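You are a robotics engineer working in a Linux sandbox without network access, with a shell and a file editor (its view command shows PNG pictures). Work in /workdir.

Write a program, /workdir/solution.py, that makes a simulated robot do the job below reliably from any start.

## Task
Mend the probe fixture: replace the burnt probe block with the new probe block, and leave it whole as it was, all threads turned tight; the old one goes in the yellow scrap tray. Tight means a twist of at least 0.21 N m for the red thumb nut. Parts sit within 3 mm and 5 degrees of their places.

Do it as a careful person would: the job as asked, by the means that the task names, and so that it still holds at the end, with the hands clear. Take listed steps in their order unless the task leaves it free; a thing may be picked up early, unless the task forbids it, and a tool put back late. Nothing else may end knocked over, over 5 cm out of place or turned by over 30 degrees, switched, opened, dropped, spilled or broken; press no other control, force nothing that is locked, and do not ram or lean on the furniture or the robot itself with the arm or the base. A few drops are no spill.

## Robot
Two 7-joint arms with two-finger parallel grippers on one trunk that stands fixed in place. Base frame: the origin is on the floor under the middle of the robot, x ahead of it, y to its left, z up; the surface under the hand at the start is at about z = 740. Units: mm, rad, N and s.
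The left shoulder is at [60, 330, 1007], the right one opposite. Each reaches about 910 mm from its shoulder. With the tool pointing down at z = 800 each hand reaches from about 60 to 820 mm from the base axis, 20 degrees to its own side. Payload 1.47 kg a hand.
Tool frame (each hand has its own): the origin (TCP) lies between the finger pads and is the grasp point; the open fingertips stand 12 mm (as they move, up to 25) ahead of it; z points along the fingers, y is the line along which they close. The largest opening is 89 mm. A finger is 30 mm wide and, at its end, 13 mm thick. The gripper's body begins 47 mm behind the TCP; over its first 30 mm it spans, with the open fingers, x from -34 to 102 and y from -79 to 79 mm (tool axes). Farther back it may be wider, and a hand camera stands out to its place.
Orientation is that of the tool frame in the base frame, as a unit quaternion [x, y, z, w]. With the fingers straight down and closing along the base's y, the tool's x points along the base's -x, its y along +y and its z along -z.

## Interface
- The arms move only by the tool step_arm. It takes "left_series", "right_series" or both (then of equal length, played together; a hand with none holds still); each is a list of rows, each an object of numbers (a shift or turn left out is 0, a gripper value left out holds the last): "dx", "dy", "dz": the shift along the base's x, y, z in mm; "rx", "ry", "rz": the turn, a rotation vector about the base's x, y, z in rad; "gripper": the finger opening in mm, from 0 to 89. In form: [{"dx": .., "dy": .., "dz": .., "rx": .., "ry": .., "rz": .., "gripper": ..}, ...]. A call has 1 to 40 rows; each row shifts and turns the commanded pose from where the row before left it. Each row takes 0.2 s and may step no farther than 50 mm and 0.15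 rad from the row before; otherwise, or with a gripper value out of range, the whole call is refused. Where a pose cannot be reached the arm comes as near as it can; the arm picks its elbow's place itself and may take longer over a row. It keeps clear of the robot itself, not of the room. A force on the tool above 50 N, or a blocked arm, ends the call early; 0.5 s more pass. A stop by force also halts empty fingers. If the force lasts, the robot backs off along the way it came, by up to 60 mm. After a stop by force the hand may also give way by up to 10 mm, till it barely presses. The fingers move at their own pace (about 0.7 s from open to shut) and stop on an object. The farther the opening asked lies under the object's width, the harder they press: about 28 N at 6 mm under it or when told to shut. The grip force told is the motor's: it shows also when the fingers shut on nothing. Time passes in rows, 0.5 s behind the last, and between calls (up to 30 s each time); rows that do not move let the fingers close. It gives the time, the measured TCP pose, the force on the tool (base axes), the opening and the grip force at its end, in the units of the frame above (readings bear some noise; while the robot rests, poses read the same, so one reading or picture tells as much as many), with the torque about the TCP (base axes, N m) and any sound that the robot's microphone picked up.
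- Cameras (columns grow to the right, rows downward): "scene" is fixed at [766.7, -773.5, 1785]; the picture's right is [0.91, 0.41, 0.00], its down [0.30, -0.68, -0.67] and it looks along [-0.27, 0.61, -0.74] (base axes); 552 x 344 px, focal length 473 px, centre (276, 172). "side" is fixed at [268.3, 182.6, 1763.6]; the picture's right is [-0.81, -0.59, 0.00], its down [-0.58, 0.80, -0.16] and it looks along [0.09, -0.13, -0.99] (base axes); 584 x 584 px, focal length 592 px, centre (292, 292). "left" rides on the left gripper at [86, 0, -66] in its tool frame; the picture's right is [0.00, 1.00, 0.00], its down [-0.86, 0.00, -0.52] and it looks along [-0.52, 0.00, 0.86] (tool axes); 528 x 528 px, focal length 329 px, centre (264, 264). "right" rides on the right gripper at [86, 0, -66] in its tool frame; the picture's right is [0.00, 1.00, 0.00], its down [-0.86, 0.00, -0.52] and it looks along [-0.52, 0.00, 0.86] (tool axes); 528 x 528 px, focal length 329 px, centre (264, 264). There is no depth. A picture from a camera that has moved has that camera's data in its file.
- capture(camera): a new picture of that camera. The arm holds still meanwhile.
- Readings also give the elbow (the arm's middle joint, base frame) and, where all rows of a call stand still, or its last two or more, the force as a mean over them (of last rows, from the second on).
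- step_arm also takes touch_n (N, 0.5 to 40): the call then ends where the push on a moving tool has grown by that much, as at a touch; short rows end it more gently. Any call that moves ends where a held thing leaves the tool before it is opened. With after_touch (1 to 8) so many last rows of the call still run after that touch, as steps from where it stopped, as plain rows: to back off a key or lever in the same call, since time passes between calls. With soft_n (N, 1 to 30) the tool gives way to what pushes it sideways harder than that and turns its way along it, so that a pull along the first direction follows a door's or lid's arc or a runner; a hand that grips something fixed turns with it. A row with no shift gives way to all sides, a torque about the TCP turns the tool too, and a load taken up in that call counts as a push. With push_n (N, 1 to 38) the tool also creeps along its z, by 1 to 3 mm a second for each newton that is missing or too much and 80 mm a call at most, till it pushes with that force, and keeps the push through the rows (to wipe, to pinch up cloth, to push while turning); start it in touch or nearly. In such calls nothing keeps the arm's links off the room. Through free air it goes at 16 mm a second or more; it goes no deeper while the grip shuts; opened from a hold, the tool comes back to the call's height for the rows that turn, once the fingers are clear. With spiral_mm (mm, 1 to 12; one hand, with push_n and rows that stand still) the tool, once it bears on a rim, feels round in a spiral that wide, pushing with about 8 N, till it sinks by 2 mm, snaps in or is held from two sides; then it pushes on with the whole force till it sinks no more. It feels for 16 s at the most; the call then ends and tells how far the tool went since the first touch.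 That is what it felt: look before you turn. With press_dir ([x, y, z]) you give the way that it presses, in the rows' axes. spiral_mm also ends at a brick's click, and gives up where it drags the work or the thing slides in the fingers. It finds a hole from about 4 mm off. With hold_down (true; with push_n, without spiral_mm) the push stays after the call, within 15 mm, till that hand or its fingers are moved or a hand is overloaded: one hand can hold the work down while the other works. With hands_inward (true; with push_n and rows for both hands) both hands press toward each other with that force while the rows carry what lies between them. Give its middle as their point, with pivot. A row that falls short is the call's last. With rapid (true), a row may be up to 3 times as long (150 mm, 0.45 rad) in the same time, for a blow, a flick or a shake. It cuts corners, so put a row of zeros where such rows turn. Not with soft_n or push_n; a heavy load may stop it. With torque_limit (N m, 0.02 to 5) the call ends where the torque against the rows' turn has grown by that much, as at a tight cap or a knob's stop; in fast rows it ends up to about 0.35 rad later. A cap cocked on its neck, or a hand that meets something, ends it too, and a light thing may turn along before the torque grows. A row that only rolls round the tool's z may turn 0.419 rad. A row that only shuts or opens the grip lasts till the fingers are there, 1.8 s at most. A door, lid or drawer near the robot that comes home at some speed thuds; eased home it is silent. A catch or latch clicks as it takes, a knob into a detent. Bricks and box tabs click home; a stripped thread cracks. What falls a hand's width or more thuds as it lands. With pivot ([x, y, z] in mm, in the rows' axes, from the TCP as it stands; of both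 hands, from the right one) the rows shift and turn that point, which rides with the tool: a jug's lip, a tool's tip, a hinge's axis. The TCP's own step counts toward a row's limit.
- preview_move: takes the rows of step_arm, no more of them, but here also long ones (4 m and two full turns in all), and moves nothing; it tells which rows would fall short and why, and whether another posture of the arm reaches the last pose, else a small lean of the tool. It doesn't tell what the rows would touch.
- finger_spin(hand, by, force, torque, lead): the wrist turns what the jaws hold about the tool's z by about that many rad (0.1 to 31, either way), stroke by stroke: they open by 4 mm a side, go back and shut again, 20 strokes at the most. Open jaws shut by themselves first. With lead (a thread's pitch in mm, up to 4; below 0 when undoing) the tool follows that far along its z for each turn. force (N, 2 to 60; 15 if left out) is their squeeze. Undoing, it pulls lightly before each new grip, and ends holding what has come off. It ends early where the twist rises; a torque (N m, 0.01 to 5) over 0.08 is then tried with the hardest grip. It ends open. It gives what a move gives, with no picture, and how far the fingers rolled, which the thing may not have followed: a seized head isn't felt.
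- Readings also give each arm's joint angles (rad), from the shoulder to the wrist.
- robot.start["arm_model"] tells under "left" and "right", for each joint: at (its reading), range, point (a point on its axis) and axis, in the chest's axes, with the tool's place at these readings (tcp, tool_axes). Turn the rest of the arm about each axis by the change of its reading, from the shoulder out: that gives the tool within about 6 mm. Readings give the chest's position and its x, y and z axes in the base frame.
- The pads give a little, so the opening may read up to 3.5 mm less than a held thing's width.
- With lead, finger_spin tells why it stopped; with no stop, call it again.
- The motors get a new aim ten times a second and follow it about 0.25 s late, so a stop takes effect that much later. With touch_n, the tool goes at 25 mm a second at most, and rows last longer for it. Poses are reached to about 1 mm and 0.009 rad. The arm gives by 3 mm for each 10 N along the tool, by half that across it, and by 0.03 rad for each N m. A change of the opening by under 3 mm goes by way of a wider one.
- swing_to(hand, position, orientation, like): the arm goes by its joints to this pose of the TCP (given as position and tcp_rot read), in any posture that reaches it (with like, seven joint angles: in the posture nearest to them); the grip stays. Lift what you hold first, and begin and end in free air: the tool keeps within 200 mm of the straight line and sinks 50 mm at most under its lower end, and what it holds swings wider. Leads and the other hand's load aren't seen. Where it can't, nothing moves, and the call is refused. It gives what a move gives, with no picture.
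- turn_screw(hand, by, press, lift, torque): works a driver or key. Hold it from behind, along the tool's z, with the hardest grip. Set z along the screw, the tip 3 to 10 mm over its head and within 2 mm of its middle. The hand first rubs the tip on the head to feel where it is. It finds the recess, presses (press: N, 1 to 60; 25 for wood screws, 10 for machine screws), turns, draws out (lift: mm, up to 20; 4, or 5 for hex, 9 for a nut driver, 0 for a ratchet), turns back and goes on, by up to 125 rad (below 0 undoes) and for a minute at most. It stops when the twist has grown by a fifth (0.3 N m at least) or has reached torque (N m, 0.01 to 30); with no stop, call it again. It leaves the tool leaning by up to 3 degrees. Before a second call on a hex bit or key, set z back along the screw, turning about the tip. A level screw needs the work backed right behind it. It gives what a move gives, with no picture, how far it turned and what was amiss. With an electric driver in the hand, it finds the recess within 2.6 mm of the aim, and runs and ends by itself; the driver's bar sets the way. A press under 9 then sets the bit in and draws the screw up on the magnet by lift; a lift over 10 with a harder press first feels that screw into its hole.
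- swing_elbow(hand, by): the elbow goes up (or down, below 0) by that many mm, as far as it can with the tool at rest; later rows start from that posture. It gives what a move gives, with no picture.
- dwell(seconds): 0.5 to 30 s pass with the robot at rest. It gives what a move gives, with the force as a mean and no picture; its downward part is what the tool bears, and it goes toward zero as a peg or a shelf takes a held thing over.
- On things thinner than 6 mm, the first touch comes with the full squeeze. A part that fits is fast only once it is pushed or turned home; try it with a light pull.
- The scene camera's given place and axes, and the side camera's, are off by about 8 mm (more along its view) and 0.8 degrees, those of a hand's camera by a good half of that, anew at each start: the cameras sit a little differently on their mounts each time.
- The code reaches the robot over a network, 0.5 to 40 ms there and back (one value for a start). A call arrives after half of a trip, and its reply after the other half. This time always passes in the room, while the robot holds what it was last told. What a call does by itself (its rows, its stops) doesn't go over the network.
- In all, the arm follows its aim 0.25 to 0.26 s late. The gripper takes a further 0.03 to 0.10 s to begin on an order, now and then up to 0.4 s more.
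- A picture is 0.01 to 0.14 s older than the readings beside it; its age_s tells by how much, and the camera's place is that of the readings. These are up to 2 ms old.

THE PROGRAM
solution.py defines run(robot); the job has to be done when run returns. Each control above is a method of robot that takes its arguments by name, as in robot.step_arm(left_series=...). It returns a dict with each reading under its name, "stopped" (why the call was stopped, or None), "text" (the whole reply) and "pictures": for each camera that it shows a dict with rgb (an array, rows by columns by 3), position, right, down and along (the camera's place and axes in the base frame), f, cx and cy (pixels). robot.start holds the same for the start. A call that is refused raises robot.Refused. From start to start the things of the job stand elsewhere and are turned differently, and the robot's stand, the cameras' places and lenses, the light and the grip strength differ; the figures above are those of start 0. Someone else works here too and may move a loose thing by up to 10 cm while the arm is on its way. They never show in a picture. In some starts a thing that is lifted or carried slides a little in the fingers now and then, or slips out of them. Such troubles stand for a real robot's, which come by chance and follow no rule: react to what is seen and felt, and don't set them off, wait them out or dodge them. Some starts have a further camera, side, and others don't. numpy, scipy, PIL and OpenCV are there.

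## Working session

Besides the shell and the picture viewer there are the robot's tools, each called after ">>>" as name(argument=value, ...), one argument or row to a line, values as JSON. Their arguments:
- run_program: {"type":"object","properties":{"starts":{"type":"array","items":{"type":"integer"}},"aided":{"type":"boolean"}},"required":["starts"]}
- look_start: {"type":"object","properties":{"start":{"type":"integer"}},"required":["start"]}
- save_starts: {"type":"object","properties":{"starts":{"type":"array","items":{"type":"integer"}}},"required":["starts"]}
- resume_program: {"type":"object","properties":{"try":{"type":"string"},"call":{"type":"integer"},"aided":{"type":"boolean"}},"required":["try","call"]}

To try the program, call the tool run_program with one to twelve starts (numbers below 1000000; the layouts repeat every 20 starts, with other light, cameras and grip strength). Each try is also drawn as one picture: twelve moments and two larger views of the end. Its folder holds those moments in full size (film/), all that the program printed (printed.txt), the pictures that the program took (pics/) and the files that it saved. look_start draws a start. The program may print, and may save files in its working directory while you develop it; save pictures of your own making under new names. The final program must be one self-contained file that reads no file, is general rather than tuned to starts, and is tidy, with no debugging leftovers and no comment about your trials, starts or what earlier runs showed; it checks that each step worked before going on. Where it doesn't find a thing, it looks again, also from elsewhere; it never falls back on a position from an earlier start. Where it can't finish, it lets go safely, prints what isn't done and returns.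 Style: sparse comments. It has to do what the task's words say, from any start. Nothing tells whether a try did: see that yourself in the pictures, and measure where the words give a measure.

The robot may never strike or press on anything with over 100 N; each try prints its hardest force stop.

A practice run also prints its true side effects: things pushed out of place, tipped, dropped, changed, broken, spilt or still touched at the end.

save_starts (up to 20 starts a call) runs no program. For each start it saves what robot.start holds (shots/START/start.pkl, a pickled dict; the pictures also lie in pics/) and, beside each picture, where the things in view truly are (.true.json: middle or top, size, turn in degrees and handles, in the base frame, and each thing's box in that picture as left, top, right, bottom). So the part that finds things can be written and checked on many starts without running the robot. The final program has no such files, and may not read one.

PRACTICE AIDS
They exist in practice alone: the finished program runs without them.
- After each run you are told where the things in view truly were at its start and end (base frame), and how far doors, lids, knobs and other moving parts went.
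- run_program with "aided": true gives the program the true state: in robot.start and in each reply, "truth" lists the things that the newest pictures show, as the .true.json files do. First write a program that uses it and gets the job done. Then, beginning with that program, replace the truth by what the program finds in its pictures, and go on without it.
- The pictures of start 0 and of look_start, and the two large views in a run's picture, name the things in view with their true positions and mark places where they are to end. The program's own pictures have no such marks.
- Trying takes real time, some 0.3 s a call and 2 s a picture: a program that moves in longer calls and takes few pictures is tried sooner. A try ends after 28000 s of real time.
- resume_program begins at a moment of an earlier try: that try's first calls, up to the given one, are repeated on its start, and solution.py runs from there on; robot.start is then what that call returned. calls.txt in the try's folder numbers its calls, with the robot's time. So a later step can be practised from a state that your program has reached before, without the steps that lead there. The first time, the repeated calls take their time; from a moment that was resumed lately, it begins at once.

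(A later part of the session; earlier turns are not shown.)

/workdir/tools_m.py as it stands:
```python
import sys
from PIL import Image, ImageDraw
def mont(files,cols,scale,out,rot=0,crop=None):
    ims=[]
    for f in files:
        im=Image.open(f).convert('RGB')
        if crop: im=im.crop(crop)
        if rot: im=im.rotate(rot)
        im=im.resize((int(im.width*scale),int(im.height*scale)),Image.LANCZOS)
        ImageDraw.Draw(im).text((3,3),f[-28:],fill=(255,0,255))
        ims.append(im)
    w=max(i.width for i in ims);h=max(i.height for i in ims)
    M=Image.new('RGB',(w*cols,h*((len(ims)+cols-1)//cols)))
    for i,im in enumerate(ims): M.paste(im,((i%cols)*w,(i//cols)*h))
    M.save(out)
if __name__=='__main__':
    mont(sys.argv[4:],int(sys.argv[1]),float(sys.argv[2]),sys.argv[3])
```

View /workdir/my/a.png

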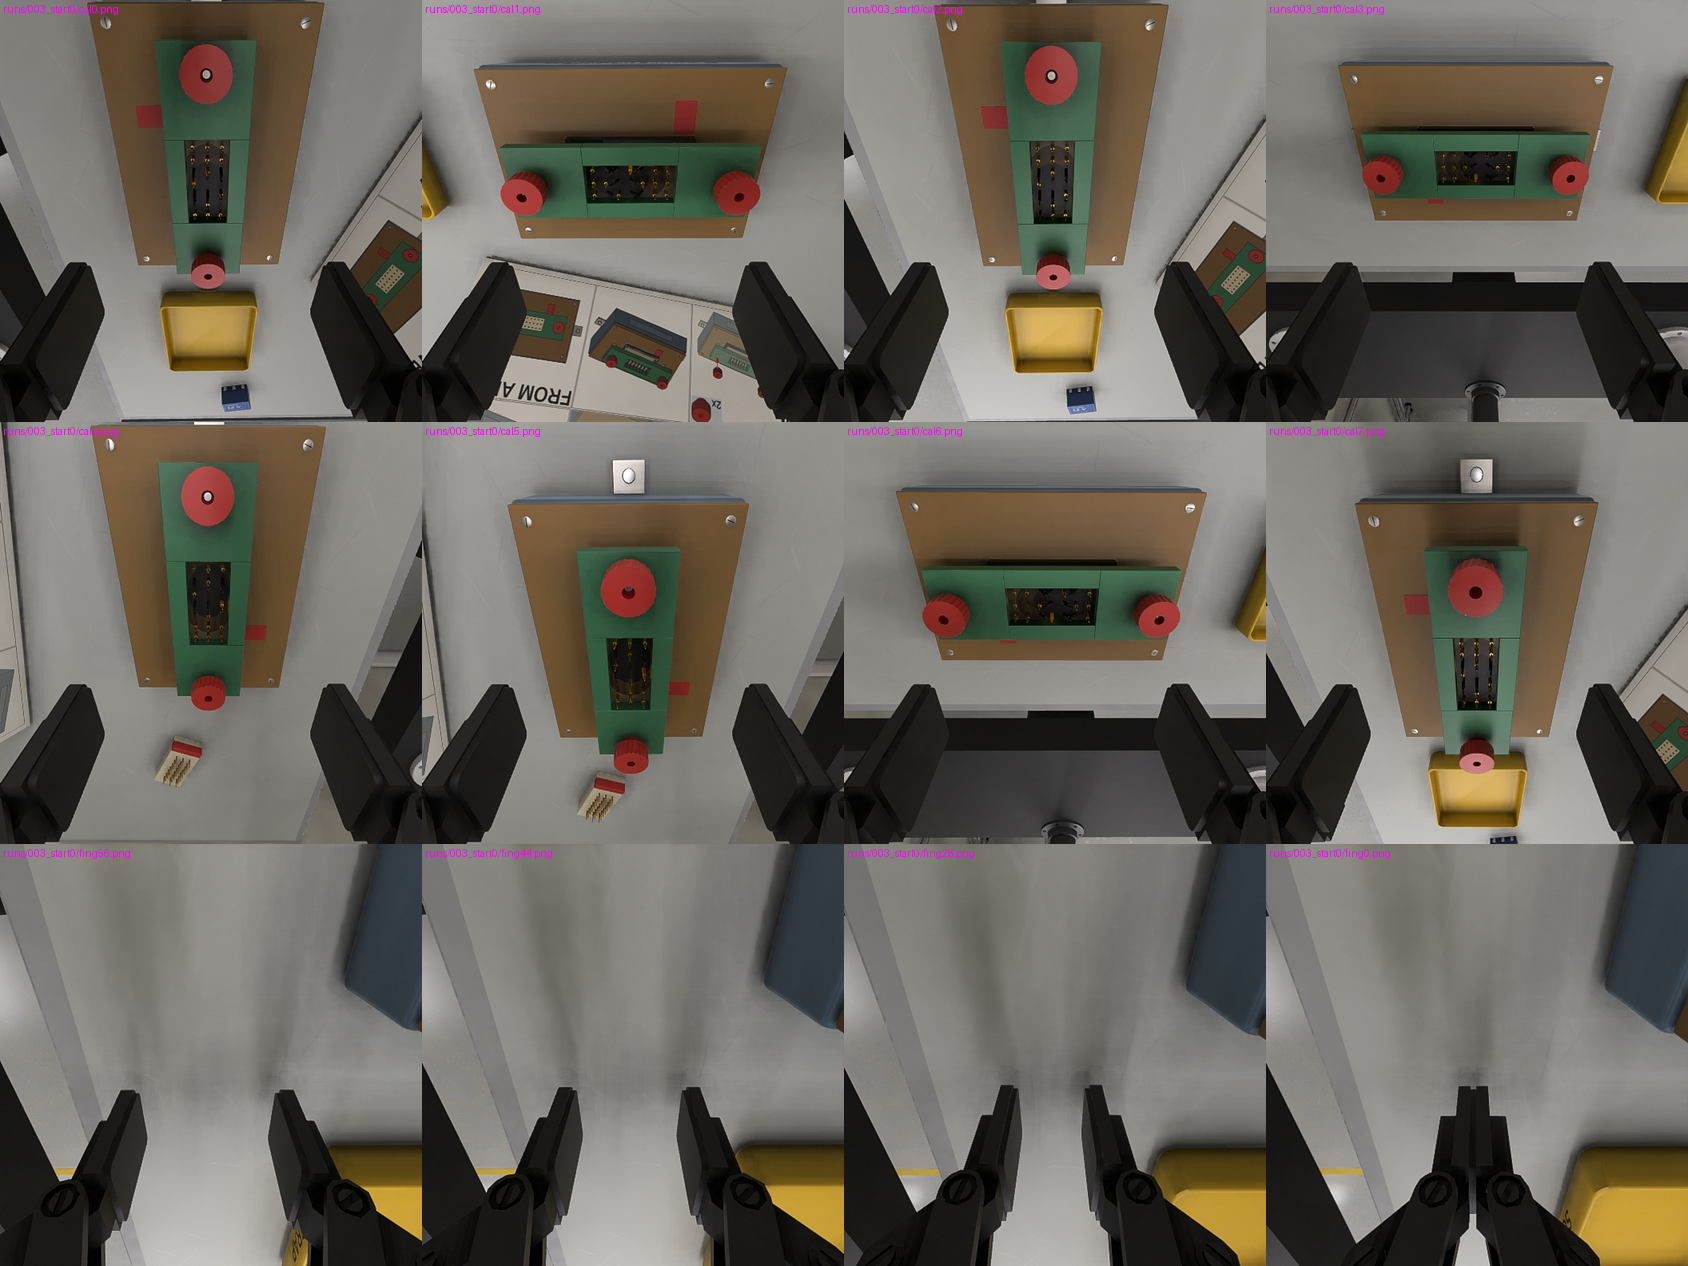

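```bash
cd /workdir; cat > lib_explore.py <<'E'
import numpy as np, time, pickle
from scipy.spatial.transform import Rotation as Rot
from PIL import Image
np.set_printoptions(suppress=True, precision=4, linewidth=200)
DOWN = np.diag([-1.0, 1.0, -1.0])
def down(yaw=0.0, pitch=0.0):
    return Rot.from_euler('z', yaw).as_matrix() @ Rot.from_euler('y', pitch).as_matrix() @ DOWN

class Bot:
    def __init__(s, robot):
        s.r = robot; s.last = robot.start; s.reply = robot.start
        s.cmd = {}
        for h in ('left','right'): s.sync(h)
    def sync(s,h): s.cmd[h] = (s.pos(h), s.rot(h))
    def pos(s, h): return np.array(s.last[h + '_position'], float)
    def rot(s, h): return Rot.from_quat(s.last[h + '_tcp_rot']).as_matrix()
    def yaw(s,h):
        R=s.rot(h); return np.arctan2(-R[1,0],-R[0,0])
    def call(s, name, **k):
        out = getattr(s.r, name)(**k)
        s.reply = out
        if 'left_position' in out or 'right_position' in out:
            s.last = {**s.last, **out}
        return out
    def extra(s):
        return [l for l in s.reply['text'].split('\n') if not l.startswith(('left_','right_','chest','time_s'))]
    def show(s, h, tag=''):
        o = s.last
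        print(tag, 't', o['time_s'], h, o[h+'_position'], 'yaw %.3f'%s.yaw(h), 'F', o[h+'_ft_force'], 'M', o[h+'_moment'], 'open', o[h+'_opening'], o[h+'_gripper_force'], 'q7', o[h+'_joint angles'][6], s.extra())
    def err(s,h,tag=''):
        p,R=s.cmd[h]
        print('   err',tag, np.round(s.pos(h)-p,2), np.round(Rot.from_matrix(s.rot(h)@R.T).as_rotvec(),4), s.last[h+'_joint angles'])
    def go(s, h, p=None, R=None, grip=None, step=40, rest=0, **k):
        p0, R0 = s.cmd[h]
        p = p0 if p is None else np.array(p,float); R = R0 if R is None else R
        d = p - p0
        w = Rot.from_matrix(R @ R0.T).as_rotvec()
        n = int(max(1, np.ceil(np.linalg.norm(d) / step), np.ceil(np.linalg.norm(w) / 0.14)))
        row = dict(zip(('dx','dy','dz','rx','ry','rz'), map(float, np.r_[d, w] / n)))
        if grip is not None: row['gripper'] = grip
        o = s.call('step_arm', **{h + '_series': [row] * n + [{'dx':0}]*rest}, **k)
        s.cmd[h]=(p,R)
        if o['stopped'] or k: s.sync(h)
        return o
    def truth(s,*names):
        o=s.r.capture(camera='side')
        for t in o['truth']:
            if any(n in t['name'] for n in names): print('      truth',t['name'],t.get('centre'),t['yaw'],t.get('tilt'),t.get('foot_top_z'))
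    def snap(s, cam, name):
        o = s.r.capture(camera=cam)
        p = o['pictures'][cam]
        Image.fromarray(p['rgb']).save(name + '.png')
        pickle.dump((p, {k: v for k, v in s.last.items() if k not in ('pictures',)}, o.get('truth')), open(name + '.pkl', 'wb'))
        for t in o.get('truth',[]):
            if any(n in t['name'] for n in getattr(s,'watch',())): print('      truth',t['name'],t.get('centre'),t['yaw'],t.get('tilt'),t.get('foot_top_z'))
        return p
E
cat lib_explore.py > solution.py; cat >> solution.py <<'E'

def run(robot):
    b = Bot(robot); b.watch=['nut']
    H='right'
    b.go('left', [380, 330, 1080], down(0.6))
    R=down(-np.pi/2)
    p=np.array([447,-52,880.])
    b.go(H,p,R,grip=44); b.err(H)
    b.go(H); b.err(H,'zero')
    b.go(H,rest=3); b.err(H,'zero')
    for i in range(6):
        p=p+[0.2,0,0]; b.go(H,p); b.err(H,'x+.2')
    for i in range(6):
        p=p-[0.2,0,0]; b.go(H,p); b.err(H,'x-.2')
    for i in range(6):
        p=p-[0,0,4]; b.go(H,p); b.err(H,'z-4')
    b.go(H,[447,-52,851]); b.err(H)
    b.snap(H,'n0')
    b.go(H,grip=20,rest=2); b.show(H,'grip'); b.err(H)
    b.snap(H,'n1')
    for i in range(6):
        b.call('finger_spin',hand=H,by=-6.28,force=25,lead=-1.0); b.show(H,'spin')
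        b.snap(H,'s%d'%i)
        if b.last[H+'_opening']<29: break
E
```

```text
(no output)
```

>>> run_program(
  starts=[0],
  aided=true,
)

```text
start 0: the program ran to its end; ended at 235 s after 38 calls; force stops 0; side effects: none; picture: runs/004_start0/film.png
truly, at the start (base frame, mm): new probe block middle [496.0, 316.0, 758.0], turned 66.0 degrees; guard plate middle [447.0, 20.0, 817.0], turned -90.0 degrees; red thumb nut middle [447.0, 92.0, 832.0], turned -90.0 degrees; red thumb nut middle [447.0, -52.0, 832.0], turned -90.0 degrees; burnt probe block middle [447.0, 20.0, 808.0], turned -90.0 degrees; scrap tray top [447.0, -260.0, 744.0], turned -90.0 degrees; yellow scrap tray middle [447.0, -260.0, 754.0], turned -90.0 degrees; leaflet middle [733.0, 12.0, 873.0], turned -106.0 degrees
truly, at the end (base frame, mm): new probe block middle [496.0, 316.0, 758.0], turned 66.0 degrees; guard plate middle [447.0, 20.0, 817.0], turned -90.0 degrees; red thumb nut middle [447.0, 92.0, 832.0], turned -90.0 degrees; red thumb nut middle [447.0, -52.0, 838.0], turned -90.0 degrees; burnt probe block middle [447.0, 20.0, 808.0], turned -90.0 degrees; scrap tray top [447.0, -260.0, 744.0], turned -90.0 degrees; yellow scrap tray middle [447.0, -260.0, 754.0], turned -90.0 degrees; leaflet middle [733.0, 12.0, 873.0], turned -106.0 degrees; blue power relay middle [497.0, -460.0, 755.0], turned -78.0 degrees
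0.332, 2.168, 0.08, 0.805, -1.009]
   err  [0.2 0.3 0.1] [-0.0028  0.0028  0.0028] [0.944, 0.194, -0.328, 2.173, 0.086, 0.791, -1.012]
      truth red thumb nut [447.0, 92.0, 832.0] -90.0 0 [822.0, 841.0]
      truth red thumb nut [447.0, -52.0, 832.0] -90.0 0 [822.0, 841.0]
grip t 23.0 right [446.9, -51.7, 851.3] yaw -1.568 F [-2.0, 1.5, 0.1] M [0.06, 0.0, -0.05] open 28.1 27.7 q7 -1.014 ["right joints allow a turn about the tool's z of: [4.712, -2.094]"]
   err  [-0.1  0.3  0.3] [-0.0014  0.0042  0.0028] [0.944, 0.192, -0.328, 2.173, 0.087, 0.792, -1.014]
      truth red thumb nut [447.0, 92.0, 832.0] -90.0 0 [822.0, 841.0]
      truth red thumb nut [447.0, -52.0, 832.0] -90.0 0 [822.0, 841.0]
spin t 56.4 right [447.0, -52.0, 852.2] yaw -1.579 F [0.7, -0.6, -0.1] M [-0.01, -0.03, 0.0] open 41.5 0.0 q7 -0.941 ['fingers rolled: -6.283', 'strokes: 4']
      truth red thumb nut [447.0, 92.0, 832.0] -90.0 0 [822.0, 841.0]
      truth red thumb nut [447.0, -52.0, 833.0] -91.0 0 [823.0, 842.0]
spin t 90.3 right [446.9, -51.8, 853.1] yaw -1.576 F [0.5, 0.2, 0.2] M [0.0, 0.0, -0.01] open 41.5 0.0 q7 -0.909 ['fingers rolled: -6.283', 'strokes: 4']
      truth red thumb nut [447.0, 92.0, 832.0] -90.0 0 [822.0, 841.0]
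      truth red thumb nut [447.0, -52.0, 834.0] -91.0 0 [824.0, 843.0]
spin t 126.5 right [446.8, -51.2, 854.2] yaw -1.582 F [0.1, 0.2, -0.1] M [-0.03, -0.01, 0.03] open 41.5 0.1 q7 -0.876 ['fingers rolled: -6.283', 'strokes: 4']
      truth red thumb nut [447.0, 92.0, 832.0] -90.0 0 [822.0, 841.0]
      truth red thumb nut [447.0, -52.0, 835.0] -91.0 0 [825.0, 844.0]
spin t 162.8 right [446.7, -51.7, 854.7] yaw -1.582 F [-0.2, -0.2, 0.1] M [-0.01, -0.02, 0.02] open 41.5 0.1 q7 -0.859 ['fingers rolled: -6.283', 'strokes: 4']
      truth red thumb nut [447.0, 92.0, 832.0] -90.0 0 [822.0, 841.0]
      truth red thumb nut [447.0, -52.0, 836.0] -91.0 0 [826.0, 845.0]
spin t 198.8 right [446.7, -51.3, 855.7] yaw -1.582 F [-0.2, -0.5, -1.3] M [-0.01, 0.0, 0.02] open 41.5 0.0 q7 -0.843 ['fingers rolled: -6.283', 'strokes: 4']
      truth red thumb nut [447.0, 92.0, 832.0] -90.0 0 [822.0, 841.0]
      truth red thumb nut [447.0, -52.0, 837.0] -91.0 0 [827.0, 846.0]
spin t 234.6 right [446.6, -52.0, 856.1] yaw -1.582 F [-0.1, 1.3, 0.1] M [0.02, -0.01, -0.03] open 41.5 0.0 q7 -0.833 ['fingers rolled: -6.283', 'strokes: 4']
      truth red thumb nut [447.0, 92.0, 832.0] -90.0 0 [822.0, 841.0]
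      truth red thumb nut [447.0, -52.0, 838.0] -90.0 0 [828.0, 847.0]
```

```bash
cd /workdir; cat $(ls -d runs/* | tail -1)/printed.txt | head -26 | cut -c1-250
```

```text
   err  [0.  1.2 0.2] [-0.0042  0.0014  0.0014] [0.958, 0.141, -0.342, 2.143, 0.059, 0.871, -0.991]
   err zero [-0.3  1.2  0.2] [-0.0042  0.0014  0.0028] [0.96, 0.14, -0.342, 2.145, 0.059, 0.869, -0.993]
   err zero [-0.2  1.2  0.3] [-0.0042  0.0014  0.0028] [0.96, 0.14, -0.342, 2.143, 0.059, 0.869, -0.993]
   err x+.2 [-0.4  1.2  0.3] [-0.0042  0.0014  0.0028] [0.96, 0.14, -0.342, 2.143, 0.059, 0.869, -0.993]
   err x+.2 [0.2 0.7 0.3] [-0.0042  0.0014  0.0014] [0.958, 0.141, -0.342, 2.142, 0.061, 0.869, -0.993]
   err x+.2 [0.1 0.  0.4] [-0.0028  0.0028  0.0028] [0.956, 0.141, -0.342, 2.143, 0.059, 0.869, -0.995]
   err x+.2 [-0.2  0.   0.4] [-0.0028  0.0028  0.0028] [0.956, 0.141, -0.342, 2.143, 0.059, 0.869, -0.995]
   err x+.2 [-0.4  0.   0.4] [-0.0028  0.0028  0.0028] [0.956, 0.141, -0.342, 2.143, 0.059, 0.869, -0.995]
   err x+.2 [-0.6  0.   0.4] [-0.0028  0.0028  0.0028] [0.956, 0.141, -0.342, 2.143, 0.059, 0.869, -0.995]
   err x-.2 [0.7 0.5 0.4] [-0.0028  0.0028  0.0028] [0.956, 0.145, -0.342, 2.14, 0.061, 0.871, -0.997]
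   err x-.2 [-0.3  0.4  0.4] [-0.0028  0.0028  0.0028] [0.956, 0.141, -0.342, 2.143, 0.059, 0.869, -0.995]
   err x-.2 [0.  0.4 0.4] [-0.0028  0.0028  0.0028] [0.956, 0.141, -0.342, 2.143, 0.061, 0.869, -0.995]
   err x-.2 [0.2 0.4 0.4] [-0.0028  0.0028  0.0028] [0.956, 0.141, -0.342, 2.143, 0.061, 0.869, -0.995]
   err x-.2 [0.4 0.4 0.4] [-0.0028  0.0028  0.0028] [0.956, 0.141, -0.342, 2.143, 0.061, 0.869, -0.995]
   err x-.2 [-0.5 -0.1  0.3] [-0.0028  0.0028  0.0028] [0.956, 0.138, -0.342, 2.147, 0.059, 0.869, -0.995]
   err z-4 [-0.4 -0.4  0. ] [-0.0028  0.0028  0.0028] [0.955, 0.145, -0.34, 2.152, 0.063, 0.859, -0.997]
   err z-4 [ 0.  -0.4  0.1] [-0.0028  0.0028  0.0028] [0.953, 0.154, -0.339, 2.155, 0.066, 0.846, -1.0]
   err z-4 [0.2 0.  0.5] [-0.0028  0.0028  0.0028] [0.951, 0.161, -0.337, 2.157, 0.07, 0.838, -1.002]
   err z-4 [-0.4  0.1  0.2] [-0.0028  0.0028  0.0028] [0.951, 0.166, -0.335, 2.164, 0.073, 0.826, -1.004]
   err z-4 [0.3 0.3 0.5] [-0.0028  0.0028  0.0028] [0.949, 0.175, -0.333, 2.166, 0.077, 0.815, -1.007]
   err z-4 [ 0.4  0.3 -0.1] [-0.0028  0.0028  0.0028] [0.948, 0.185, -0.332, 2.168, 0.08, 0.805, -1.009]
   err  [0.2 0.3 0.1] [-0.0028  0.0028  0.0028] [0.944, 0.194, -0.328, 2.173, 0.086, 0.791, -1.012]
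      truth red thumb nut [447.0, 92.0, 832.0] -90.0 0 [822.0, 841.0]
      truth red thumb nut [447.0, -52.0, 832.0] -90.0 0 [822.0, 841.0]
grip t 23.0 right [446.9, -51.7, 851.3] yaw -1.568 F [-2.0, 1.5, 0.1] M [0.06, 0.0, -0.05] open 28.1 27.7 q7 -1.014 ["right joints allow a turn about the tool's z of: [4.712, -2.094]"]
   err  [-0.1  0.3  0.3] [-0.0014  0.0042  0.0028] [0.944, 0.192, -0.328, 2.173, 0.087, 0.792, -1.014]
```

```bash
cd /workdir; cat lib_explore.py > solution.py; cat >> solution.py <<'E'

def run(robot):
    b = Bot(robot); b.watch=['nut']
    H='right'
    for i in range(8):
        b.call('finger_spin',hand=H,by=-6.28,force=25,lead=-1.0); b.show(H,'spin')
        b.snap(H,'s%d'%i)
        if b.last[H+'_opening']<31: break
    b.sync(H)
    b.go(H,b.pos(H)+[0,0,25],step=5); b.show(H,'lift')
    b.snap(H,'lift')
    b.go(H,[447,-100,880]); b.snap(H,'lift2')
E
tail -3 runs/004_start0/calls.txt
```

```text
36 198.9 s capture
37 234.6 s finger_spin
38 234.6 s capture
```

>>> resume_program(
  try="004_start0",
  call=37,
  aided=true,
)

```text
start 0: the program ran to its end; ended at 248 s after 6 calls; force stops 0; side effects: fixture nut is still touched; picture: runs/005_start0/film.png
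truly, at the start (base frame, mm): new probe block middle [496.0, 316.0, 758.0], turned 66.0 degrees; guard plate middle [447.0, 20.0, 817.0], turned -90.0 degrees; red thumb nut middle [447.0, 92.0, 832.0], turned -90.0 degrees; red thumb nut middle [447.0, -52.0, 832.0], turned -90.0 degrees; burnt probe block middle [447.0, 20.0, 808.0], turned -90.0 degrees; scrap tray top [447.0, -260.0, 744.0], turned -90.0 degrees; yellow scrap tray middle [447.0, -260.0, 754.0], turned -90.0 degrees; leaflet middle [733.0, 12.0, 873.0], turned -106.0 degrees
truly, at the end (base frame, mm): new probe block middle [496.0, 316.0, 758.0], turned 66.0 degrees; guard plate middle [447.0, 20.0, 817.0], turned -90.0 degrees; red thumb nut middle [447.0, 92.0, 832.0], turned -90.0 degrees; red thumb nut middle [447.0, -99.0, 862.0], turned 50.0 degrees; burnt probe block middle [447.0, 20.0, 808.0], turned -90.0 degrees; scrap tray top [447.0, -260.0, 744.0], turned -90.0 degrees; yellow scrap tray middle [447.0, -260.0, 754.0], turned -90.0 degrees; leaflet middle [733.0, 12.0, 873.0], turned -106.0 degrees; blue power relay middle [497.0, -460.0, 755.0], turned -78.0 degrees
spin t 244.4 right [447.3, -52.3, 862.3] yaw 0.874 F [0.2, 0.3, -0.3] M [0.03, 0.02, 0.0] open 27.7 28.8 q7 -3.009 ['fingers rolled: -2.443', 'strokes: 2', 'stopped: it has come off its thread and is still held']
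      truth red thumb nut [447.0, 92.0, 832.0] -90.0 0 [822.0, 841.0]
      truth red thumb nut [447.0, -52.0, 843.0] 50.0 2 [833.0, 853.0]
lift t 246.3 right [448.1, -52.2, 888.1] yaw 0.874 F [-0.5, -0.3, -0.4] M [-0.01, 0.02, 0.05] open 27.7 27.8 q7 -2.944 ["right joints allow a turn about the tool's z of: [6.283, -0.349]"]
      truth red thumb nut [447.0, 92.0, 832.0] -90.0 0 [822.0, 841.0]
      truth red thumb nut [448.0, -52.0, 869.0] 50.0 2 [859.0, 879.0]
      truth red thumb nut [447.0, 92.0, 832.0] -90.0 0 [822.0, 841.0]
      truth red thumb nut [447.0, -99.0, 862.0] 50.0 2 [852.0, 872.0]
```

```bash
cd /workdir; python3 -c "
from tools_m import mont
d='runs/005_start0/'
mont(['runs/004_start0/n0.png','runs/004_start0/s5.png',d+'s0.png',d+'lift.png',d+'lift2.png'],3,1.4,'my/a.png',crop=(64,100,464,460))
"; ls -la --time-style=full-iso runs/ | cut -c30-; tail -8 runs/005_start0/calls.txt
```

```text
 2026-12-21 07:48:29.715395958 +0000 .
 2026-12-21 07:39:48.515377995 +0000 ..
 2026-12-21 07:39:28.243377297 +0000 002_start0
 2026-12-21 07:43:11.127384978 +0000 003_start0
 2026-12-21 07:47:51.547394643 +0000 004_start0
 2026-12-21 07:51:55.287403043 +0000 005_start0
36 199.6 s capture
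37 236.0 s finger_spin
38 244.4 s finger_spin
39 244.4 s capture
40 246.3 s step_arm
41 246.3 s capture
42 247.5 s step_arm
43 247.6 s capture
```

View /workdir/my/a.png

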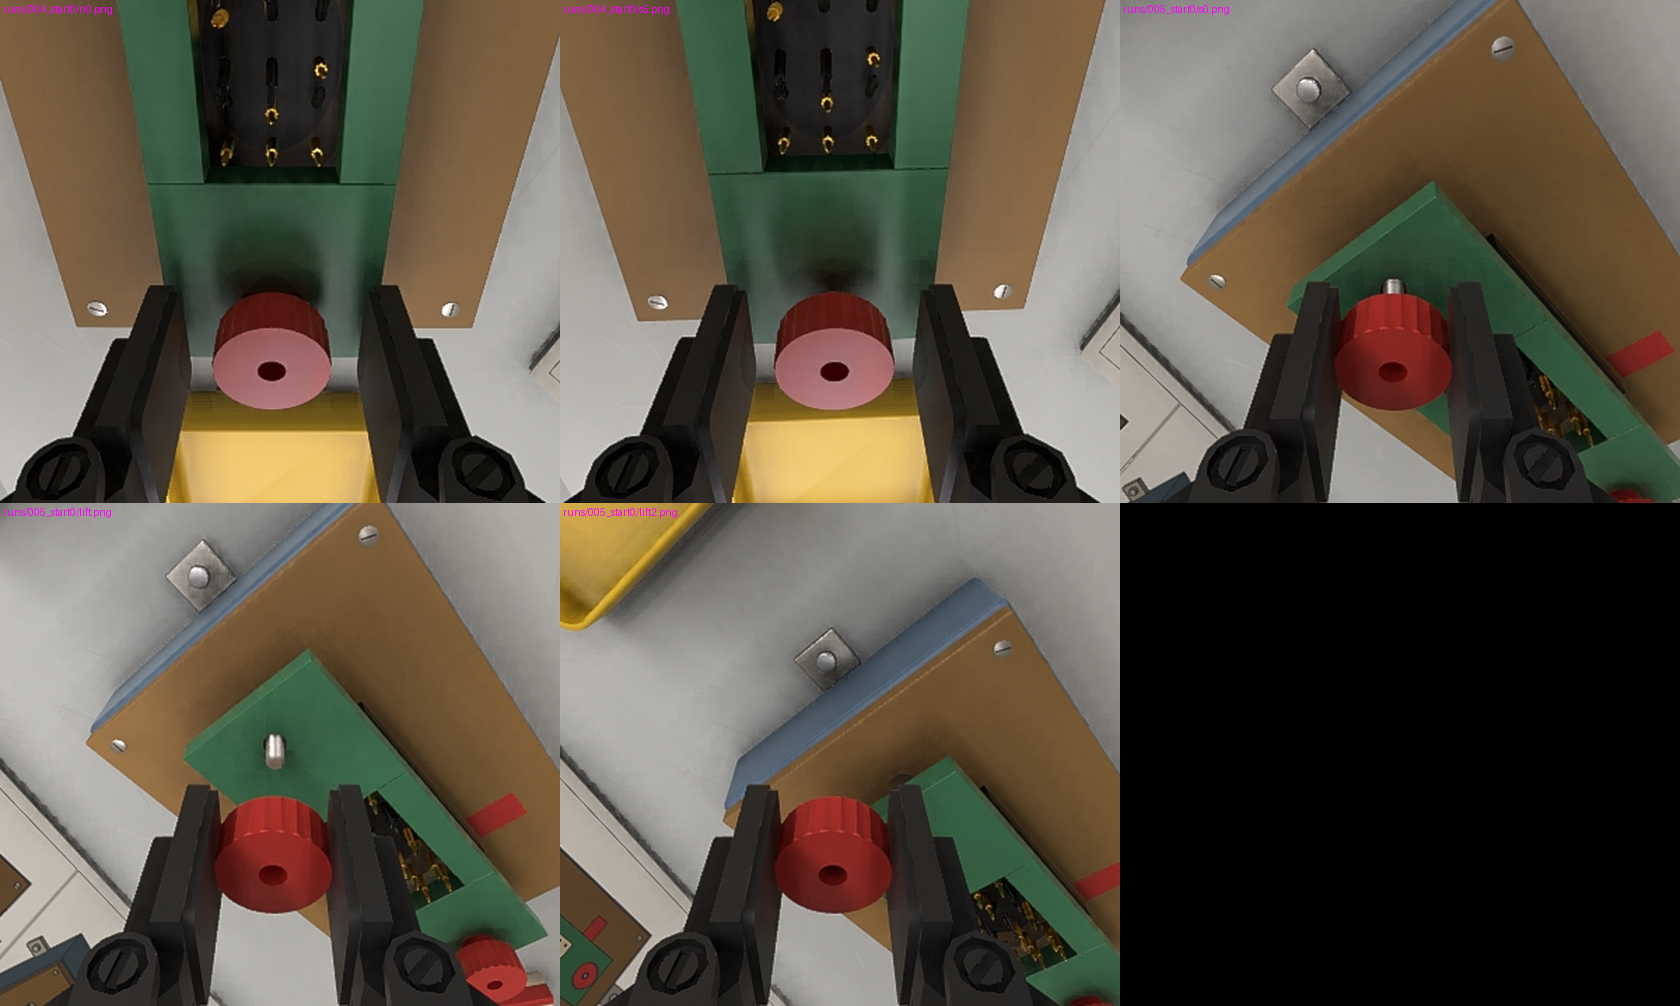

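```bash
cd /workdir; cat lib_explore.py > solution.py; cat >> solution.py <<'E'

def run(robot):
    b = Bot(robot); b.watch=['nut','plate']
    H='right'
    b.call('finger_spin',hand=H,by=-6.28,force=25,lead=-1.0); b.show(H,'spin')
    b.sync(H)
    b.go(H,b.pos(H)+[0,0,12],step=5); b.show(H,'lift')
    b.go(H,[390,-60,860],down(-np.pi/2))
    b.go(H,[390,-60,828])
    b.go(H,[390,-60,810],step=1,touch_n=3); b.show(H,'down')
    b.go(H,grip=42,rest=2); b.snap(H,'parked')
    b.go(H,[390,-60,880])
    b.go(H,[447,92,880],down(-np.pi+0.01))
    b.go(H,[447,92,851]); b.show(H,'at')
    b.call('finger_spin',hand=H,by=-12.56,force=25,lead=-1.0); b.show(H,'spin'); b.snap(H,'x')
    b.sync(H)
    # own strokes
    p=b.pos(H); p[:2]=447,92
    b.go(H,p,down(-np.pi-1.0))
    for i in range(3):
        b.go(H,grip=20); b.show(H,'grip')
        b.call('step_arm',right_series=[{'rz':0.4,'dz':0.4/6.283}]*10); b.show(H,'turn')
        b.go(H,grip=40); b.show(H,'open')
        b.call('step_arm',right_series=[{'rz':-0.4}]*10); b.show(H,'back'); print(b.last[H+'_joint angles'])
    b.snap(H,'x'); b.sync(H)
    b.go(H,None,down(-np.pi))
    b.call('finger_spin',hand=H,by=-25,force=25,lead=-1.0); b.show(H,'spin'); b.snap(H,'x')
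    b.sync(H)
    b.go(H,b.pos(H)+[0,0,12],step=5); b.show(H,'lift')
    b.go(H,[390,100,860],down(-np.pi/2))
    b.go(H,[390,100,828])
    b.go(H,[390,100,810],step=1,touch_n=3); b.show(H,'down')
    b.go(H,grip=42,rest=2); b.snap(H,'parked2')
    b.go(H,[390,100,880])
    b.go(H,[447,20,880],grip=72)
    b.snap(H,'plate0')
E
```

```text
(no output)
```

>>> resume_program(
  try="004_start0",
  call=37,
  aided=true,
)

```text
start 0: the program ran to its end; ended at 416 s after 38 calls; force stops 0; side effects: none; picture: runs/006_start0/film.png
truly, at the start (base frame, mm): new probe block middle [496.0, 316.0, 758.0], turned 66.0 degrees; guard plate middle [447.0, 20.0, 817.0], turned -90.0 degrees; red thumb nut middle [447.0, 92.0, 832.0], turned -90.0 degrees; red thumb nut middle [447.0, -52.0, 832.0], turned -90.0 degrees; burnt probe block middle [447.0, 20.0, 808.0], turned -90.0 degrees; scrap tray top [447.0, -260.0, 744.0], turned -90.0 degrees; yellow scrap tray middle [447.0, -260.0, 754.0], turned -90.0 degrees; leaflet middle [733.0, 12.0, 873.0], turned -106.0 degrees
truly, at the end (base frame, mm): new probe block middle [496.0, 316.0, 758.0], turned 66.0 degrees; guard plate middle [447.0, 20.0, 817.0], turned -90.0 degrees; red thumb nut middle [447.0, 92.0, 838.0], turned -108.0 degrees; red thumb nut middle [389.0, -60.0, 799.0], turned -90.0 degrees; burnt probe block middle [447.0, 20.0, 808.0], turned -90.0 degrees; scrap tray top [447.0, -260.0, 744.0], turned -90.0 degrees; leaflet middle [733.0, 12.0, 873.0], turned -106.0 degrees; yellow scrap tray middle [447.0, -260.0, 754.0], turned -90.0 degrees
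 -2.543 F [-0.1, -0.2, 0.5] M [-0.01, -0.01, 0.01] open 39.6 0.1 q7 0.941 ["right joints allow a turn about the tool's z of: [2.094, -3.84]"]
[-0.112, 1.599, 1.831, 1.656, -1.576, 1.829, 0.941]
grip t 329.6 right [447.4, 92.2, 854.1] yaw -2.540 F [0.5, 0.2, -0.6] M [-0.02, -0.02, -0.03] open 27.3 27.7 q7 0.941 ["right joints allow a turn about the tool's z of: [2.094, -3.84]"]
turn t 332.1 right [446.8, 91.5, 854.5] yaw 1.463 F [0.3, 0.2, 0.6] M [-0.02, 0.03, 0.01] open 27.2 27.1 q7 -3.063 ["right joints allow a turn about the tool's z of: [6.109, 0.0]"]
open t 333.1 right [446.8, 91.5, 854.6] yaw 1.463 F [0.2, -0.3, 0.2] M [0.0, 0.0, 0.03] open 40.5 0.0 q7 -3.063 ["right joints allow a turn about the tool's z of: [6.109, 0.0]"]
back t 335.6 right [447.0, 91.7, 854.6] yaw -2.543 F [0.7, 0.5, -0.7] M [0.04, 0.01, 0.02] open 40.5 0.0 q7 0.942 ["right joints allow a turn about the tool's z of: [2.094, -3.84]"]
[-0.117, 1.588, 1.824, 1.66, -1.567, 1.82, 0.942]
      truth guard plate [447.0, 20.0, 817.0] -90.0 0 [812.0, 822.0]
      truth red thumb nut [447.0, 92.0, 835.0] 13.0 0 [826.0, 845.0]
      truth red thumb nut [389.0, -60.0, 799.0] -90.0 0 [790.0, 809.0]
spin t 404.4 right [447.3, 92.5, 858.7] yaw 1.040 F [0.5, 0.2, -0.3] M [0.04, 0.02, -0.04] open 41.0 0.0 q7 -2.834 ['fingers rolled: -16.755', 'strokes: 6']
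      truth guard plate [447.0, 20.0, 817.0] -90.0 0 [812.0, 822.0]
      truth red thumb nut [447.0, 92.0, 838.0] -106.0 0 [828.0, 847.0]
      truth red thumb nut [389.0, -60.0, 799.0] -90.0 0 [790.0, 809.0]
lift t 405.9 right [447.6, 91.6, 871.1] yaw 1.040 F [0.0, -0.3, -0.9] M [0.0, -0.01, 0.02] open 41.0 0.1 q7 -2.845 ["right joints allow a turn about the tool's z of: [6.283, -0.349]"]
down t 412.0 right [387.1, 100.4, 825.6] yaw -1.564 F [-3.5, 0.6, 1.1] M [0.0, -0.08, 0.01] open 41.5 0.1 q7 -0.323 ["right joints allow a turn about the tool's z of: [3.665, -2.967]", "stopped in row 2 (right hand): the force on the tool changed by as much as was asked; the commanded pose now lies on the row's line, as far along as the tool got"]
      truth guard plate [447.0, 19.0, 817.0] -91.0 0 [812.0, 823.0]
      truth red thumb nut [447.0, 92.0, 838.0] -108.0 0 [828.0, 847.0]
      truth red thumb nut [389.0, -60.0, 799.0] -90.0 0 [790.0, 809.0]
      truth guard plate [447.0, 20.0, 817.0] -90.0 0 [812.0, 822.0]
      truth red thumb nut [447.0, 92.0, 838.0] -108.0 0 [828.0, 847.0]
      truth red thumb nut [389.0, -60.0, 799.0] -90.0 0 [790.0, 809.0]
```

```bash
cd /workdir; cat $(ls -d runs/* | tail -1)/printed.txt | grep -v truth | sed 's/right joints allow a turn about the tool.s z of//' | cut -c1-250; tail -2 $(ls -d runs/* | tail -1)/calls.txt
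```

```text
spin t 244.4 right [446.9, -52.3, 862.1] yaw 0.874 F [0.2, 0.3, -0.3] M [0.03, 0.02, 0.0] open 27.7 28.8 q7 -3.009 ['fingers rolled: -2.443', 'strokes: 2', 'stopped: it has come off its thread and is still held']
lift t 245.5 right [447.4, -52.9, 874.4] yaw 0.874 F [-0.5, -1.0, 0.1] M [0.01, 0.01, 0.0] open 27.7 27.7 q7 -2.972 [": [6.283, -0.349]"]
down t 253.5 right [390.0, -59.3, 818.6] yaw -1.572 F [0.3, -0.2, 0.1] M [0.01, 0.0, -0.02] open 27.7 28.1 q7 -0.668 [": [3.84, -2.967]", "stopped in row 13 (right hand): the force on the tool changed by as much as was asked; the commanded pose now l
at t 260.2 right [446.9, 91.3, 850.2] yaw -3.134 F [-0.9, -0.2, -0.8] M [-0.01, 0.01, -0.04] open 41.3 0.1 q7 1.103 [": [2.269, -4.538]"]
spin t 311.7 right [447.3, 92.2, 852.7] yaw 0.008 F [0.7, -0.4, 0.8] M [0.0, 0.03, -0.01] open 41.3 0.0 q7 -1.944 ['fingers rolled: -12.566', 'strokes: 5']
grip t 316.4 right [447.1, 92.4, 853.0] yaw 1.460 F [-0.3, 0.0, -0.5] M [-0.01, 0.06, -0.02] open 28.0 26.9 q7 -3.063 [": [6.109, 0.0]"]
turn t 317.2 right [447.1, 92.4, 853.0] yaw 1.460 F [0.7, -0.9, 0.0] M [-0.02, -0.03, 0.01] open 28.0 27.0 q7 -3.063 ['right hand out of reach, approached as far as the arm can: row 1 (row 1: joint 7 at its end (1 is at the shoulder); short by 0.0 mm
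open t 318.1 right [447.1, 92.3, 852.7] yaw 1.460 F [-0.6, -0.7, -0.1] M [0.0, -0.02, -0.03] open 40.4 0.1 q7 -3.063 [": [6.109, 0.0]"]
back t 320.6 right [447.5, 92.8, 853.2] yaw -2.547 F [-0.4, -0.2, 0.6] M [-0.01, 0.03, -0.03] open 40.4 0.0 q7 0.944 [": [2.094, -3.84]"]
[-0.115, 1.592, 1.822, 1.656, -1.569, 1.82, 0.944]
grip t 322.1 right [446.9, 92.0, 853.0] yaw -2.540 F [0.7, -2.6, 0.9] M [0.01, 0.04, 0.03] open 28.0 27.7 q7 0.937 [": [2.094, -3.84]"]
turn t 324.6 right [447.1, 92.1, 853.9] yaw 1.463 F [0.7, -0.7, -0.4] M [0.06, 0.11, 0.0] open 28.0 27.3 q7 -3.063 [": [6.109, 0.0]"]
open t 325.6 right [447.0, 92.1, 853.9] yaw 1.463 F [0.4, -0.5, -0.4] M [0.01, -0.02, -0.02] open 39.6 0.1 q7 -3.063 [": [6.109, 0.0]"]
back t 328.1 right [447.2, 92.6, 854.0] yaw -2.543 F [-0.1, -0.2, 0.5] M [-0.01, -0.01, 0.01] open 39.6 0.1 q7 0.941 [": [2.094, -3.84]"]
[-0.112, 1.599, 1.831, 1.656, -1.576, 1.829, 0.941]
grip t 329.6 right [447.4, 92.2, 854.1] yaw -2.540 F [0.5, 0.2, -0.6] M [-0.02, -0.02, -0.03] open 27.3 27.7 q7 0.941 [": [2.094, -3.84]"]
turn t 332.1 right [446.8, 91.5, 854.5] yaw 1.463 F [0.3, 0.2, 0.6] M [-0.02, 0.03, 0.01] open 27.2 27.1 q7 -3.063 [": [6.109, 0.0]"]
open t 333.1 right [446.8, 91.5, 854.6] yaw 1.463 F [0.2, -0.3, 0.2] M [0.0, 0.0, 0.03] open 40.5 0.0 q7 -3.063 [": [6.109, 0.0]"]
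back t 335.6 right [447.0, 91.7, 854.6] yaw -2.543 F [0.7, 0.5, -0.7] M [0.04, 0.01, 0.02] open 40.5 0.0 q7 0.942 [": [2.094, -3.84]"]
[-0.117, 1.588, 1.824, 1.66, -1.567, 1.82, 0.942]
spin t 404.4 right [447.3, 92.5, 858.7] yaw 1.040 F [0.5, 0.2, -0.3] M [0.04, 0.02, -0.04] open 41.0 0.0 q7 -2.834 ['fingers rolled: -16.755', 'strokes: 6']
lift t 405.9 right [447.6, 91.6, 871.1] yaw 1.040 F [0.0, -0.3, -0.9] M [0.0, -0.01, 0.02] open 41.0 0.1 q7 -2.845 [": [6.283, -0.349]"]
down t 412.0 right [387.1, 100.4, 825.6] yaw -1.564 F [-3.5, 0.6, 1.1] M [0.0, -0.08, 0.01] open 41.5 0.1 q7 -0.323 [": [3.665, -2.967]", "stopped in row 2 (right hand): the force on the tool changed by as much as was asked; the commanded pose now li
74 415.6 s step_arm
75 415.6 s capture
```

```bash
cd /workdir; cat > lib_explore.py <<'E'
import numpy as np, time, pickle
from scipy.spatial.transform import Rotation as Rot
from PIL import Image
np.set_printoptions(suppress=True, precision=3, linewidth=200)
DOWN = np.diag([-1.0, 1.0, -1.0])
def rz(a): return Rot.from_euler('z', a).as_matrix()
def wrap(a): return (a + np.pi) % (2 * np.pi) - np.pi

class Arm:
    def __init__(s, robot, hand, state):
        s.r, s.h, s.st = robot, hand, state
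        s.sign = 1 if hand == 'right' else -1
        s.shoulder = np.array([60.0, -330.0 * s.sign])
        s.watch = ()
        s.sync()
    def read(s, k): return s.st[s.h + '_' + k]
    @property
    def pos(s): return np.array(s.read('position'), float)
    @property
    def rot(s): return Rot.from_quat(s.read('tcp_rot')).as_matrix()
    def az(s, p): d = np.array(p[:2]) - s.shoulder; return np.arctan2(d[1], d[0])
    def wrist(s, p, yaw): return wrap(s.sign * (s.az(p) - yaw) - np.pi)
    def yaw_at(s, p, w): return s.az(p) - s.sign * (w + np.pi)
    @property
    def yaw(s):
        R = s.rot; y = np.arctan2(-R[1, 0], -R[0, 0])
        ref = s.yaw_at(s.pos, s.read('joint angles')[6])
        return ref + wrap(y - ref)
    def sync(s): s.p, s.y, s.R = s.pos, s.yaw, s.rot
    def call(s, name, **k):
        o = getattr(s.r, name)(**k); s.reply = o
        s.st.update({a: b for a, b in o.items() if a != 'pictures'})
        return o
    def rows(s, rows, **k): return s.call('step_arm', **{s.h + '_series': rows}, **k)
    def go(s, p=None, yaw=None, grip=None, step=40, turn=None, rest=0, **k):
        p = s.p if p is None else np.array(p, float)
        yaw = s.y if yaw is None else s.yaw_at(p, s.wrist(p, yaw))
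        d = p - s.p
        if turn is None: turn = 0.14 if np.linalg.norm(d) > 0.01 else 0.4
        n = int(max(1, np.ceil(np.linalg.norm(d) / step), np.ceil(abs(yaw - s.y) / turn)))
        lean = Rot.from_matrix(s.R @ (rz(s.y) @ DOWN).T).as_rotvec()
        rows = []; R = s.R
        for i in range(1, n + 1):
            R2 = Rot.from_rotvec(lean * (1 - i / n)).as_matrix() @ rz(s.y + (yaw - s.y) * i / n) @ DOWN
            w = Rot.from_matrix(R2 @ R.T).as_rotvec(); R = R2
            rows.append(dict(zip(('dx','dy','dz','rx','ry','rz'), map(float, np.r_[d / n, w]))))
        if grip is not None: rows[0]['gripper'] = float(grip)
        rows += [{'dx': 0}] * rest
        for i in range(0, len(rows), 40):
            o = s.rows(rows[i:i + 40], **k)
            if o['stopped']: break
        s.p, s.y, s.R = p, yaw, R
        if o['stopped'] or 'push_n' in k or 'soft_n' in k: s.sync()
        return o
    def exact(s, p, yaw=None, tol=0.35):
        p = np.array(p, float); s.go(p, yaw)
        for i in range(4):
            e = p - s.pos
            if np.abs(e).max() < tol: break
            s.go(s.p + 0.7 * e)
    def show(s, tag=''):
        ex = [l[:150] for l in s.reply['text'].split('\n') if not l.startswith(('left_','right_','chest','time_s')) and 'joints allow' not in l]
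        print(tag, 't', s.st['time_s'], s.read('position'), 'yaw %.3f' % s.yaw, 'F', s.read('ft_force'), 'M', s.read('moment'), 'op', s.read('opening'), s.read('gripper_force'), 'q3 %.2f q7 %.2f' % (s.read('joint angles')[2], s.read('joint angles')[6]), *ex)
    def snap(s, name):
        o = s.r.capture(camera=s.h); p = o['pictures'][s.h]
        Image.fromarray(p['rgb']).save(name + '.png')
        pickle.dump((p, dict(s.st), o.get('truth')), open(name + '.pkl', 'wb'))
        for t in o.get('truth', []):
            if any(n in t['name'] for n in s.watch): print('      truth', t['name'], t.get('centre'), t['yaw'], t.get('tilt'), t.get('foot_top_z'))
def arms(robot):
    st = {a: b for a, b in robot.start.items() if a != 'pictures'}
    return Arm(robot, 'left', st), Arm(robot, 'right', st)
PI=np.pi
E
cat lib_explore.py > solution.py; cat >> solution.py <<'E'

def undo(a, xy, slow=False):
    z=851.
    a.go([*xy,880],a.yaw_at(xy,2.2),grip=40); a.exact([*xy,z])
    for i in range(14):
        a.go(grip=20,rest=1)
        if i==0 and slow:
            for k in range(14):
                a.go(None,a.y+0.02,rest=2); a.show('loosen')
        y=a.yaw_at(xy,-2.2); dz=(y-a.y)/2/PI
        n=int(np.ceil((y-a.y)/0.4))
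        a.rows([{'rz':(y-a.y)/n,'dz':dz/n}]*n+[{'dz':0}]*2); a.p=a.p+[0,0,dz]; a.R=rz(y-a.y)@a.R; a.y=y
        a.show('turn')
        a.go(a.p+[0,0,2],rest=3); a.show('pull')
        if a.read('ft_force')[2]>-2: break
        a.go(a.p-[0,0,2]); a.go(grip=38)
        a.go(None,a.yaw_at(xy,2.2))
    a.go(a.p+[0,0,12],step=5)

def run(robot):
    L,a = arms(robot); a.watch=['nut']
    a.call('finger_spin',hand='right',by=-6.28,force=25,lead=-1.0); a.show('spin')
    a.sync()
    a.go(a.pos+[0,0,12],step=5)
    a.go([390,-60,860],-PI/2)
    a.go([390,-60,825])
    a.go([390,-60,810],step=1,touch_n=3); a.show('down')
    a.go(grip=42,rest=2)
    a.go([390,-60,880])
    undo(a,[447,92],True)
    a.go([390,100,870],-PI/2)
    a.go([390,100,825])
    a.go([390,100,810],step=1,touch_n=3); a.show('down')
    a.go(grip=42,rest=2)
    a.go([390,100,880]); a.snap('parked')
    a.go([447,20,880],grip=72)
    a.snap('plate0'); a.watch=['plate','block']
    a.exact([447,20,833]); a.snap('plate1')
    a.go(grip=48,rest=2); a.show('grip plate'); a.snap('plate2')
    a.go([447,20,868],step=3); a.show('lift');a.snap('plate3')
    a.go([447,20,900])
    a.go([590,-190,900]); a.go([590,-190,775]); a.go([590,-190,755],step=1,touch_n=3); a.show('down')
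    a.go(grip=72,rest=2); a.go([590,-190,900]); a.snap('plate4')
    a.go([447,20,900]); a.snap('old0')
    a.go([447,20,900],-PI); a.snap('old1')
    a.go([447,20,900],-PI/2,grip=60)
    a.exact([447,20,825]); a.snap('old2')
    a.go(grip=36,rest=2); a.show('grip old'); a.snap('old3')
    a.go([447,20,830],step=1,rest=2); a.show('lift')
    a.go([447,20,880],step=5); a.show('lift'); a.snap('old4')
    a.go([447,-260,880]); a.snap('old5'); a.go([447,-260,790]); a.go([447,-260,770],step=1,touch_n=3); a.show('down')
    a.go(grip=60,rest=2); a.go([447,-260,880]); a.snap('old6')
    a.go([447,20,880]); a.snap('poc0')
    a.go([447,20,845]); a.snap('poc1')
    a.go([447,20,880]); a.go([447,20,880],-PI); a.snap('poc2')
    a.go([447,20,850],-PI); a.snap('poc3')
    a.go([447,20,900]); a.go([400,-330,1000],-PI/2)
E
```

```text
(no output)
```

>>> resume_program(
  try="004_start0",
  call=37,
  aided=true,
)

```text
start 0: the program ran to its end; ended at 442 s after 136 calls; force stops 0; side effects: none; picture: runs/007_start0/film.png
truly, at the start (base frame, mm): new probe block middle [496.0, 316.0, 758.0], turned 66.0 degrees; guard plate middle [447.0, 20.0, 817.0], turned -90.0 degrees; red thumb nut middle [447.0, 92.0, 832.0], turned -90.0 degrees; red thumb nut middle [447.0, -52.0, 832.0], turned -90.0 degrees; burnt probe block middle [447.0, 20.0, 808.0], turned -90.0 degrees; scrap tray top [447.0, -260.0, 744.0], turned -90.0 degrees; yellow scrap tray middle [447.0, -260.0, 754.0], turned -90.0 degrees; leaflet middle [733.0, 12.0, 873.0], turned -106.0 degrees
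truly, at the end (base frame, mm): new probe block middle [496.0, 316.0, 758.0], turned 66.0 degrees; guard plate middle [259.0, 27.0, 745.0], turned -131.0 degrees; red thumb nut middle [81.0, 149.0, 60.0], turned 38.0 degrees; burnt probe block middle [447.0, 20.0, 808.0], turned -90.0 degrees; scrap tray top [447.0, -260.0, 744.0], turned -90.0 degrees; yellow scrap tray middle [447.0, -260.0, 754.0], turned -90.0 degrees; blue power relay middle [497.0, -460.0, 755.0], turned -78.0 degrees
 new probe block [496.0, 316.0, 758.0] 66.0 0 [740.0, 775.0]
      truth guard plate [259.0, 27.0, 745.0] -131.0 0 [740.0, 750.0]
      truth burnt probe block [447.0, 20.0, 808.0] -90.0 0 [790.0, 825.0]
grip old t 413.9 [447.5, 20.1, 825.2] yaw -1.571 F [-0.2, -1.2, 2.8] M [0.06, 0.05, -0.02] op 43.9 27.7 q3 1.04 q7 -0.37
      truth new probe block [496.0, 316.0, 758.0] 66.0 0 [740.0, 775.0]
      truth guard plate [259.0, 27.0, 745.0] -131.0 0 [740.0, 750.0]
      truth burnt probe block [447.0, 20.0, 808.0] -90.0 0 [790.0, 825.0]
lift t 416.5 [446.8, 20.0, 830.2] yaw -1.571 F [0.1, -0.4, -1.3] M [0.01, 0.01, -0.05] op 43.9 27.3 q3 1.05 q7 -0.38
lift t 418.4 [446.8, 20.1, 856.3] yaw -1.571 F [0.1, -0.2, -0.1] M [-0.02, 0.0, 0.02] op 35.6 0.0 q3 1.10 q7 -0.41 stopped in row 7 (right hand): the held thing left the tool; the commanded pose is now the measured one
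      truth new probe block [496.0, 316.0, 758.0] 66.0 0 [740.0, 775.0]
      truth guard plate [259.0, 27.0, 745.0] -131.0 0 [740.0, 750.0]
      truth burnt probe block [447.0, 20.0, 808.0] -90.0 0 [790.0, 825.0]
      truth new probe block [496.0, 316.0, 758.0] 66.0 0 [740.0, 775.0]
      truth guard plate [259.0, 27.0, 745.0] -131.0 0 [740.0, 750.0]
      truth burnt probe block [447.0, 20.0, 808.0] -90.0 0 [790.0, 825.0]
down t 427.0 [447.1, -259.4, 770.3] yaw -1.571 F [-0.8, -0.2, 0.0] M [0.01, -0.02, -0.03] op 35.6 0.1 q3 1.21 q7 -0.81
      truth new probe block [496.0, 316.0, 758.0] 66.0 0 [740.0, 775.0]
      truth guard plate [259.0, 27.0, 745.0] -131.0 0 [740.0, 750.0]
      truth burnt probe block [447.0, 20.0, 808.0] -90.0 0 [790.0, 825.0]
      truth new probe block [496.0, 316.0, 758.0] 66.0 0 [740.0, 775.0]
      truth guard plate [259.0, 27.0, 745.0] -131.0 0 [740.0, 750.0]
      truth burnt probe block [447.0, 20.0, 808.0] -90.0 0 [790.0, 825.0]
      truth new probe block [496.0, 316.0, 758.0] 66.0 0 [740.0, 775.0]
      truth guard plate [259.0, 27.0, 745.0] -131.0 0 [740.0, 750.0]
      truth burnt probe block [447.0, 20.0, 808.0] -90.0 0 [790.0, 825.0]
      truth new probe block [496.0, 316.0, 758.0] 66.0 0 [740.0, 775.0]
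      truth guard plate [259.0, 27.0, 745.0] -131.0 0 [740.0, 750.0]
      truth burnt probe block [447.0, 20.0, 808.0] -90.0 0 [790.0, 825.0]
      truth new probe block [496.0, 316.0, 758.0] 66.0 0 [740.0, 775.0]
      truth guard plate [259.0, 27.0, 745.0] -131.0 0 [740.0, 750.0]
      truth burnt probe block [447.0, 20.0, 808.0] -90.0 0 [790.0, 825.0]
```

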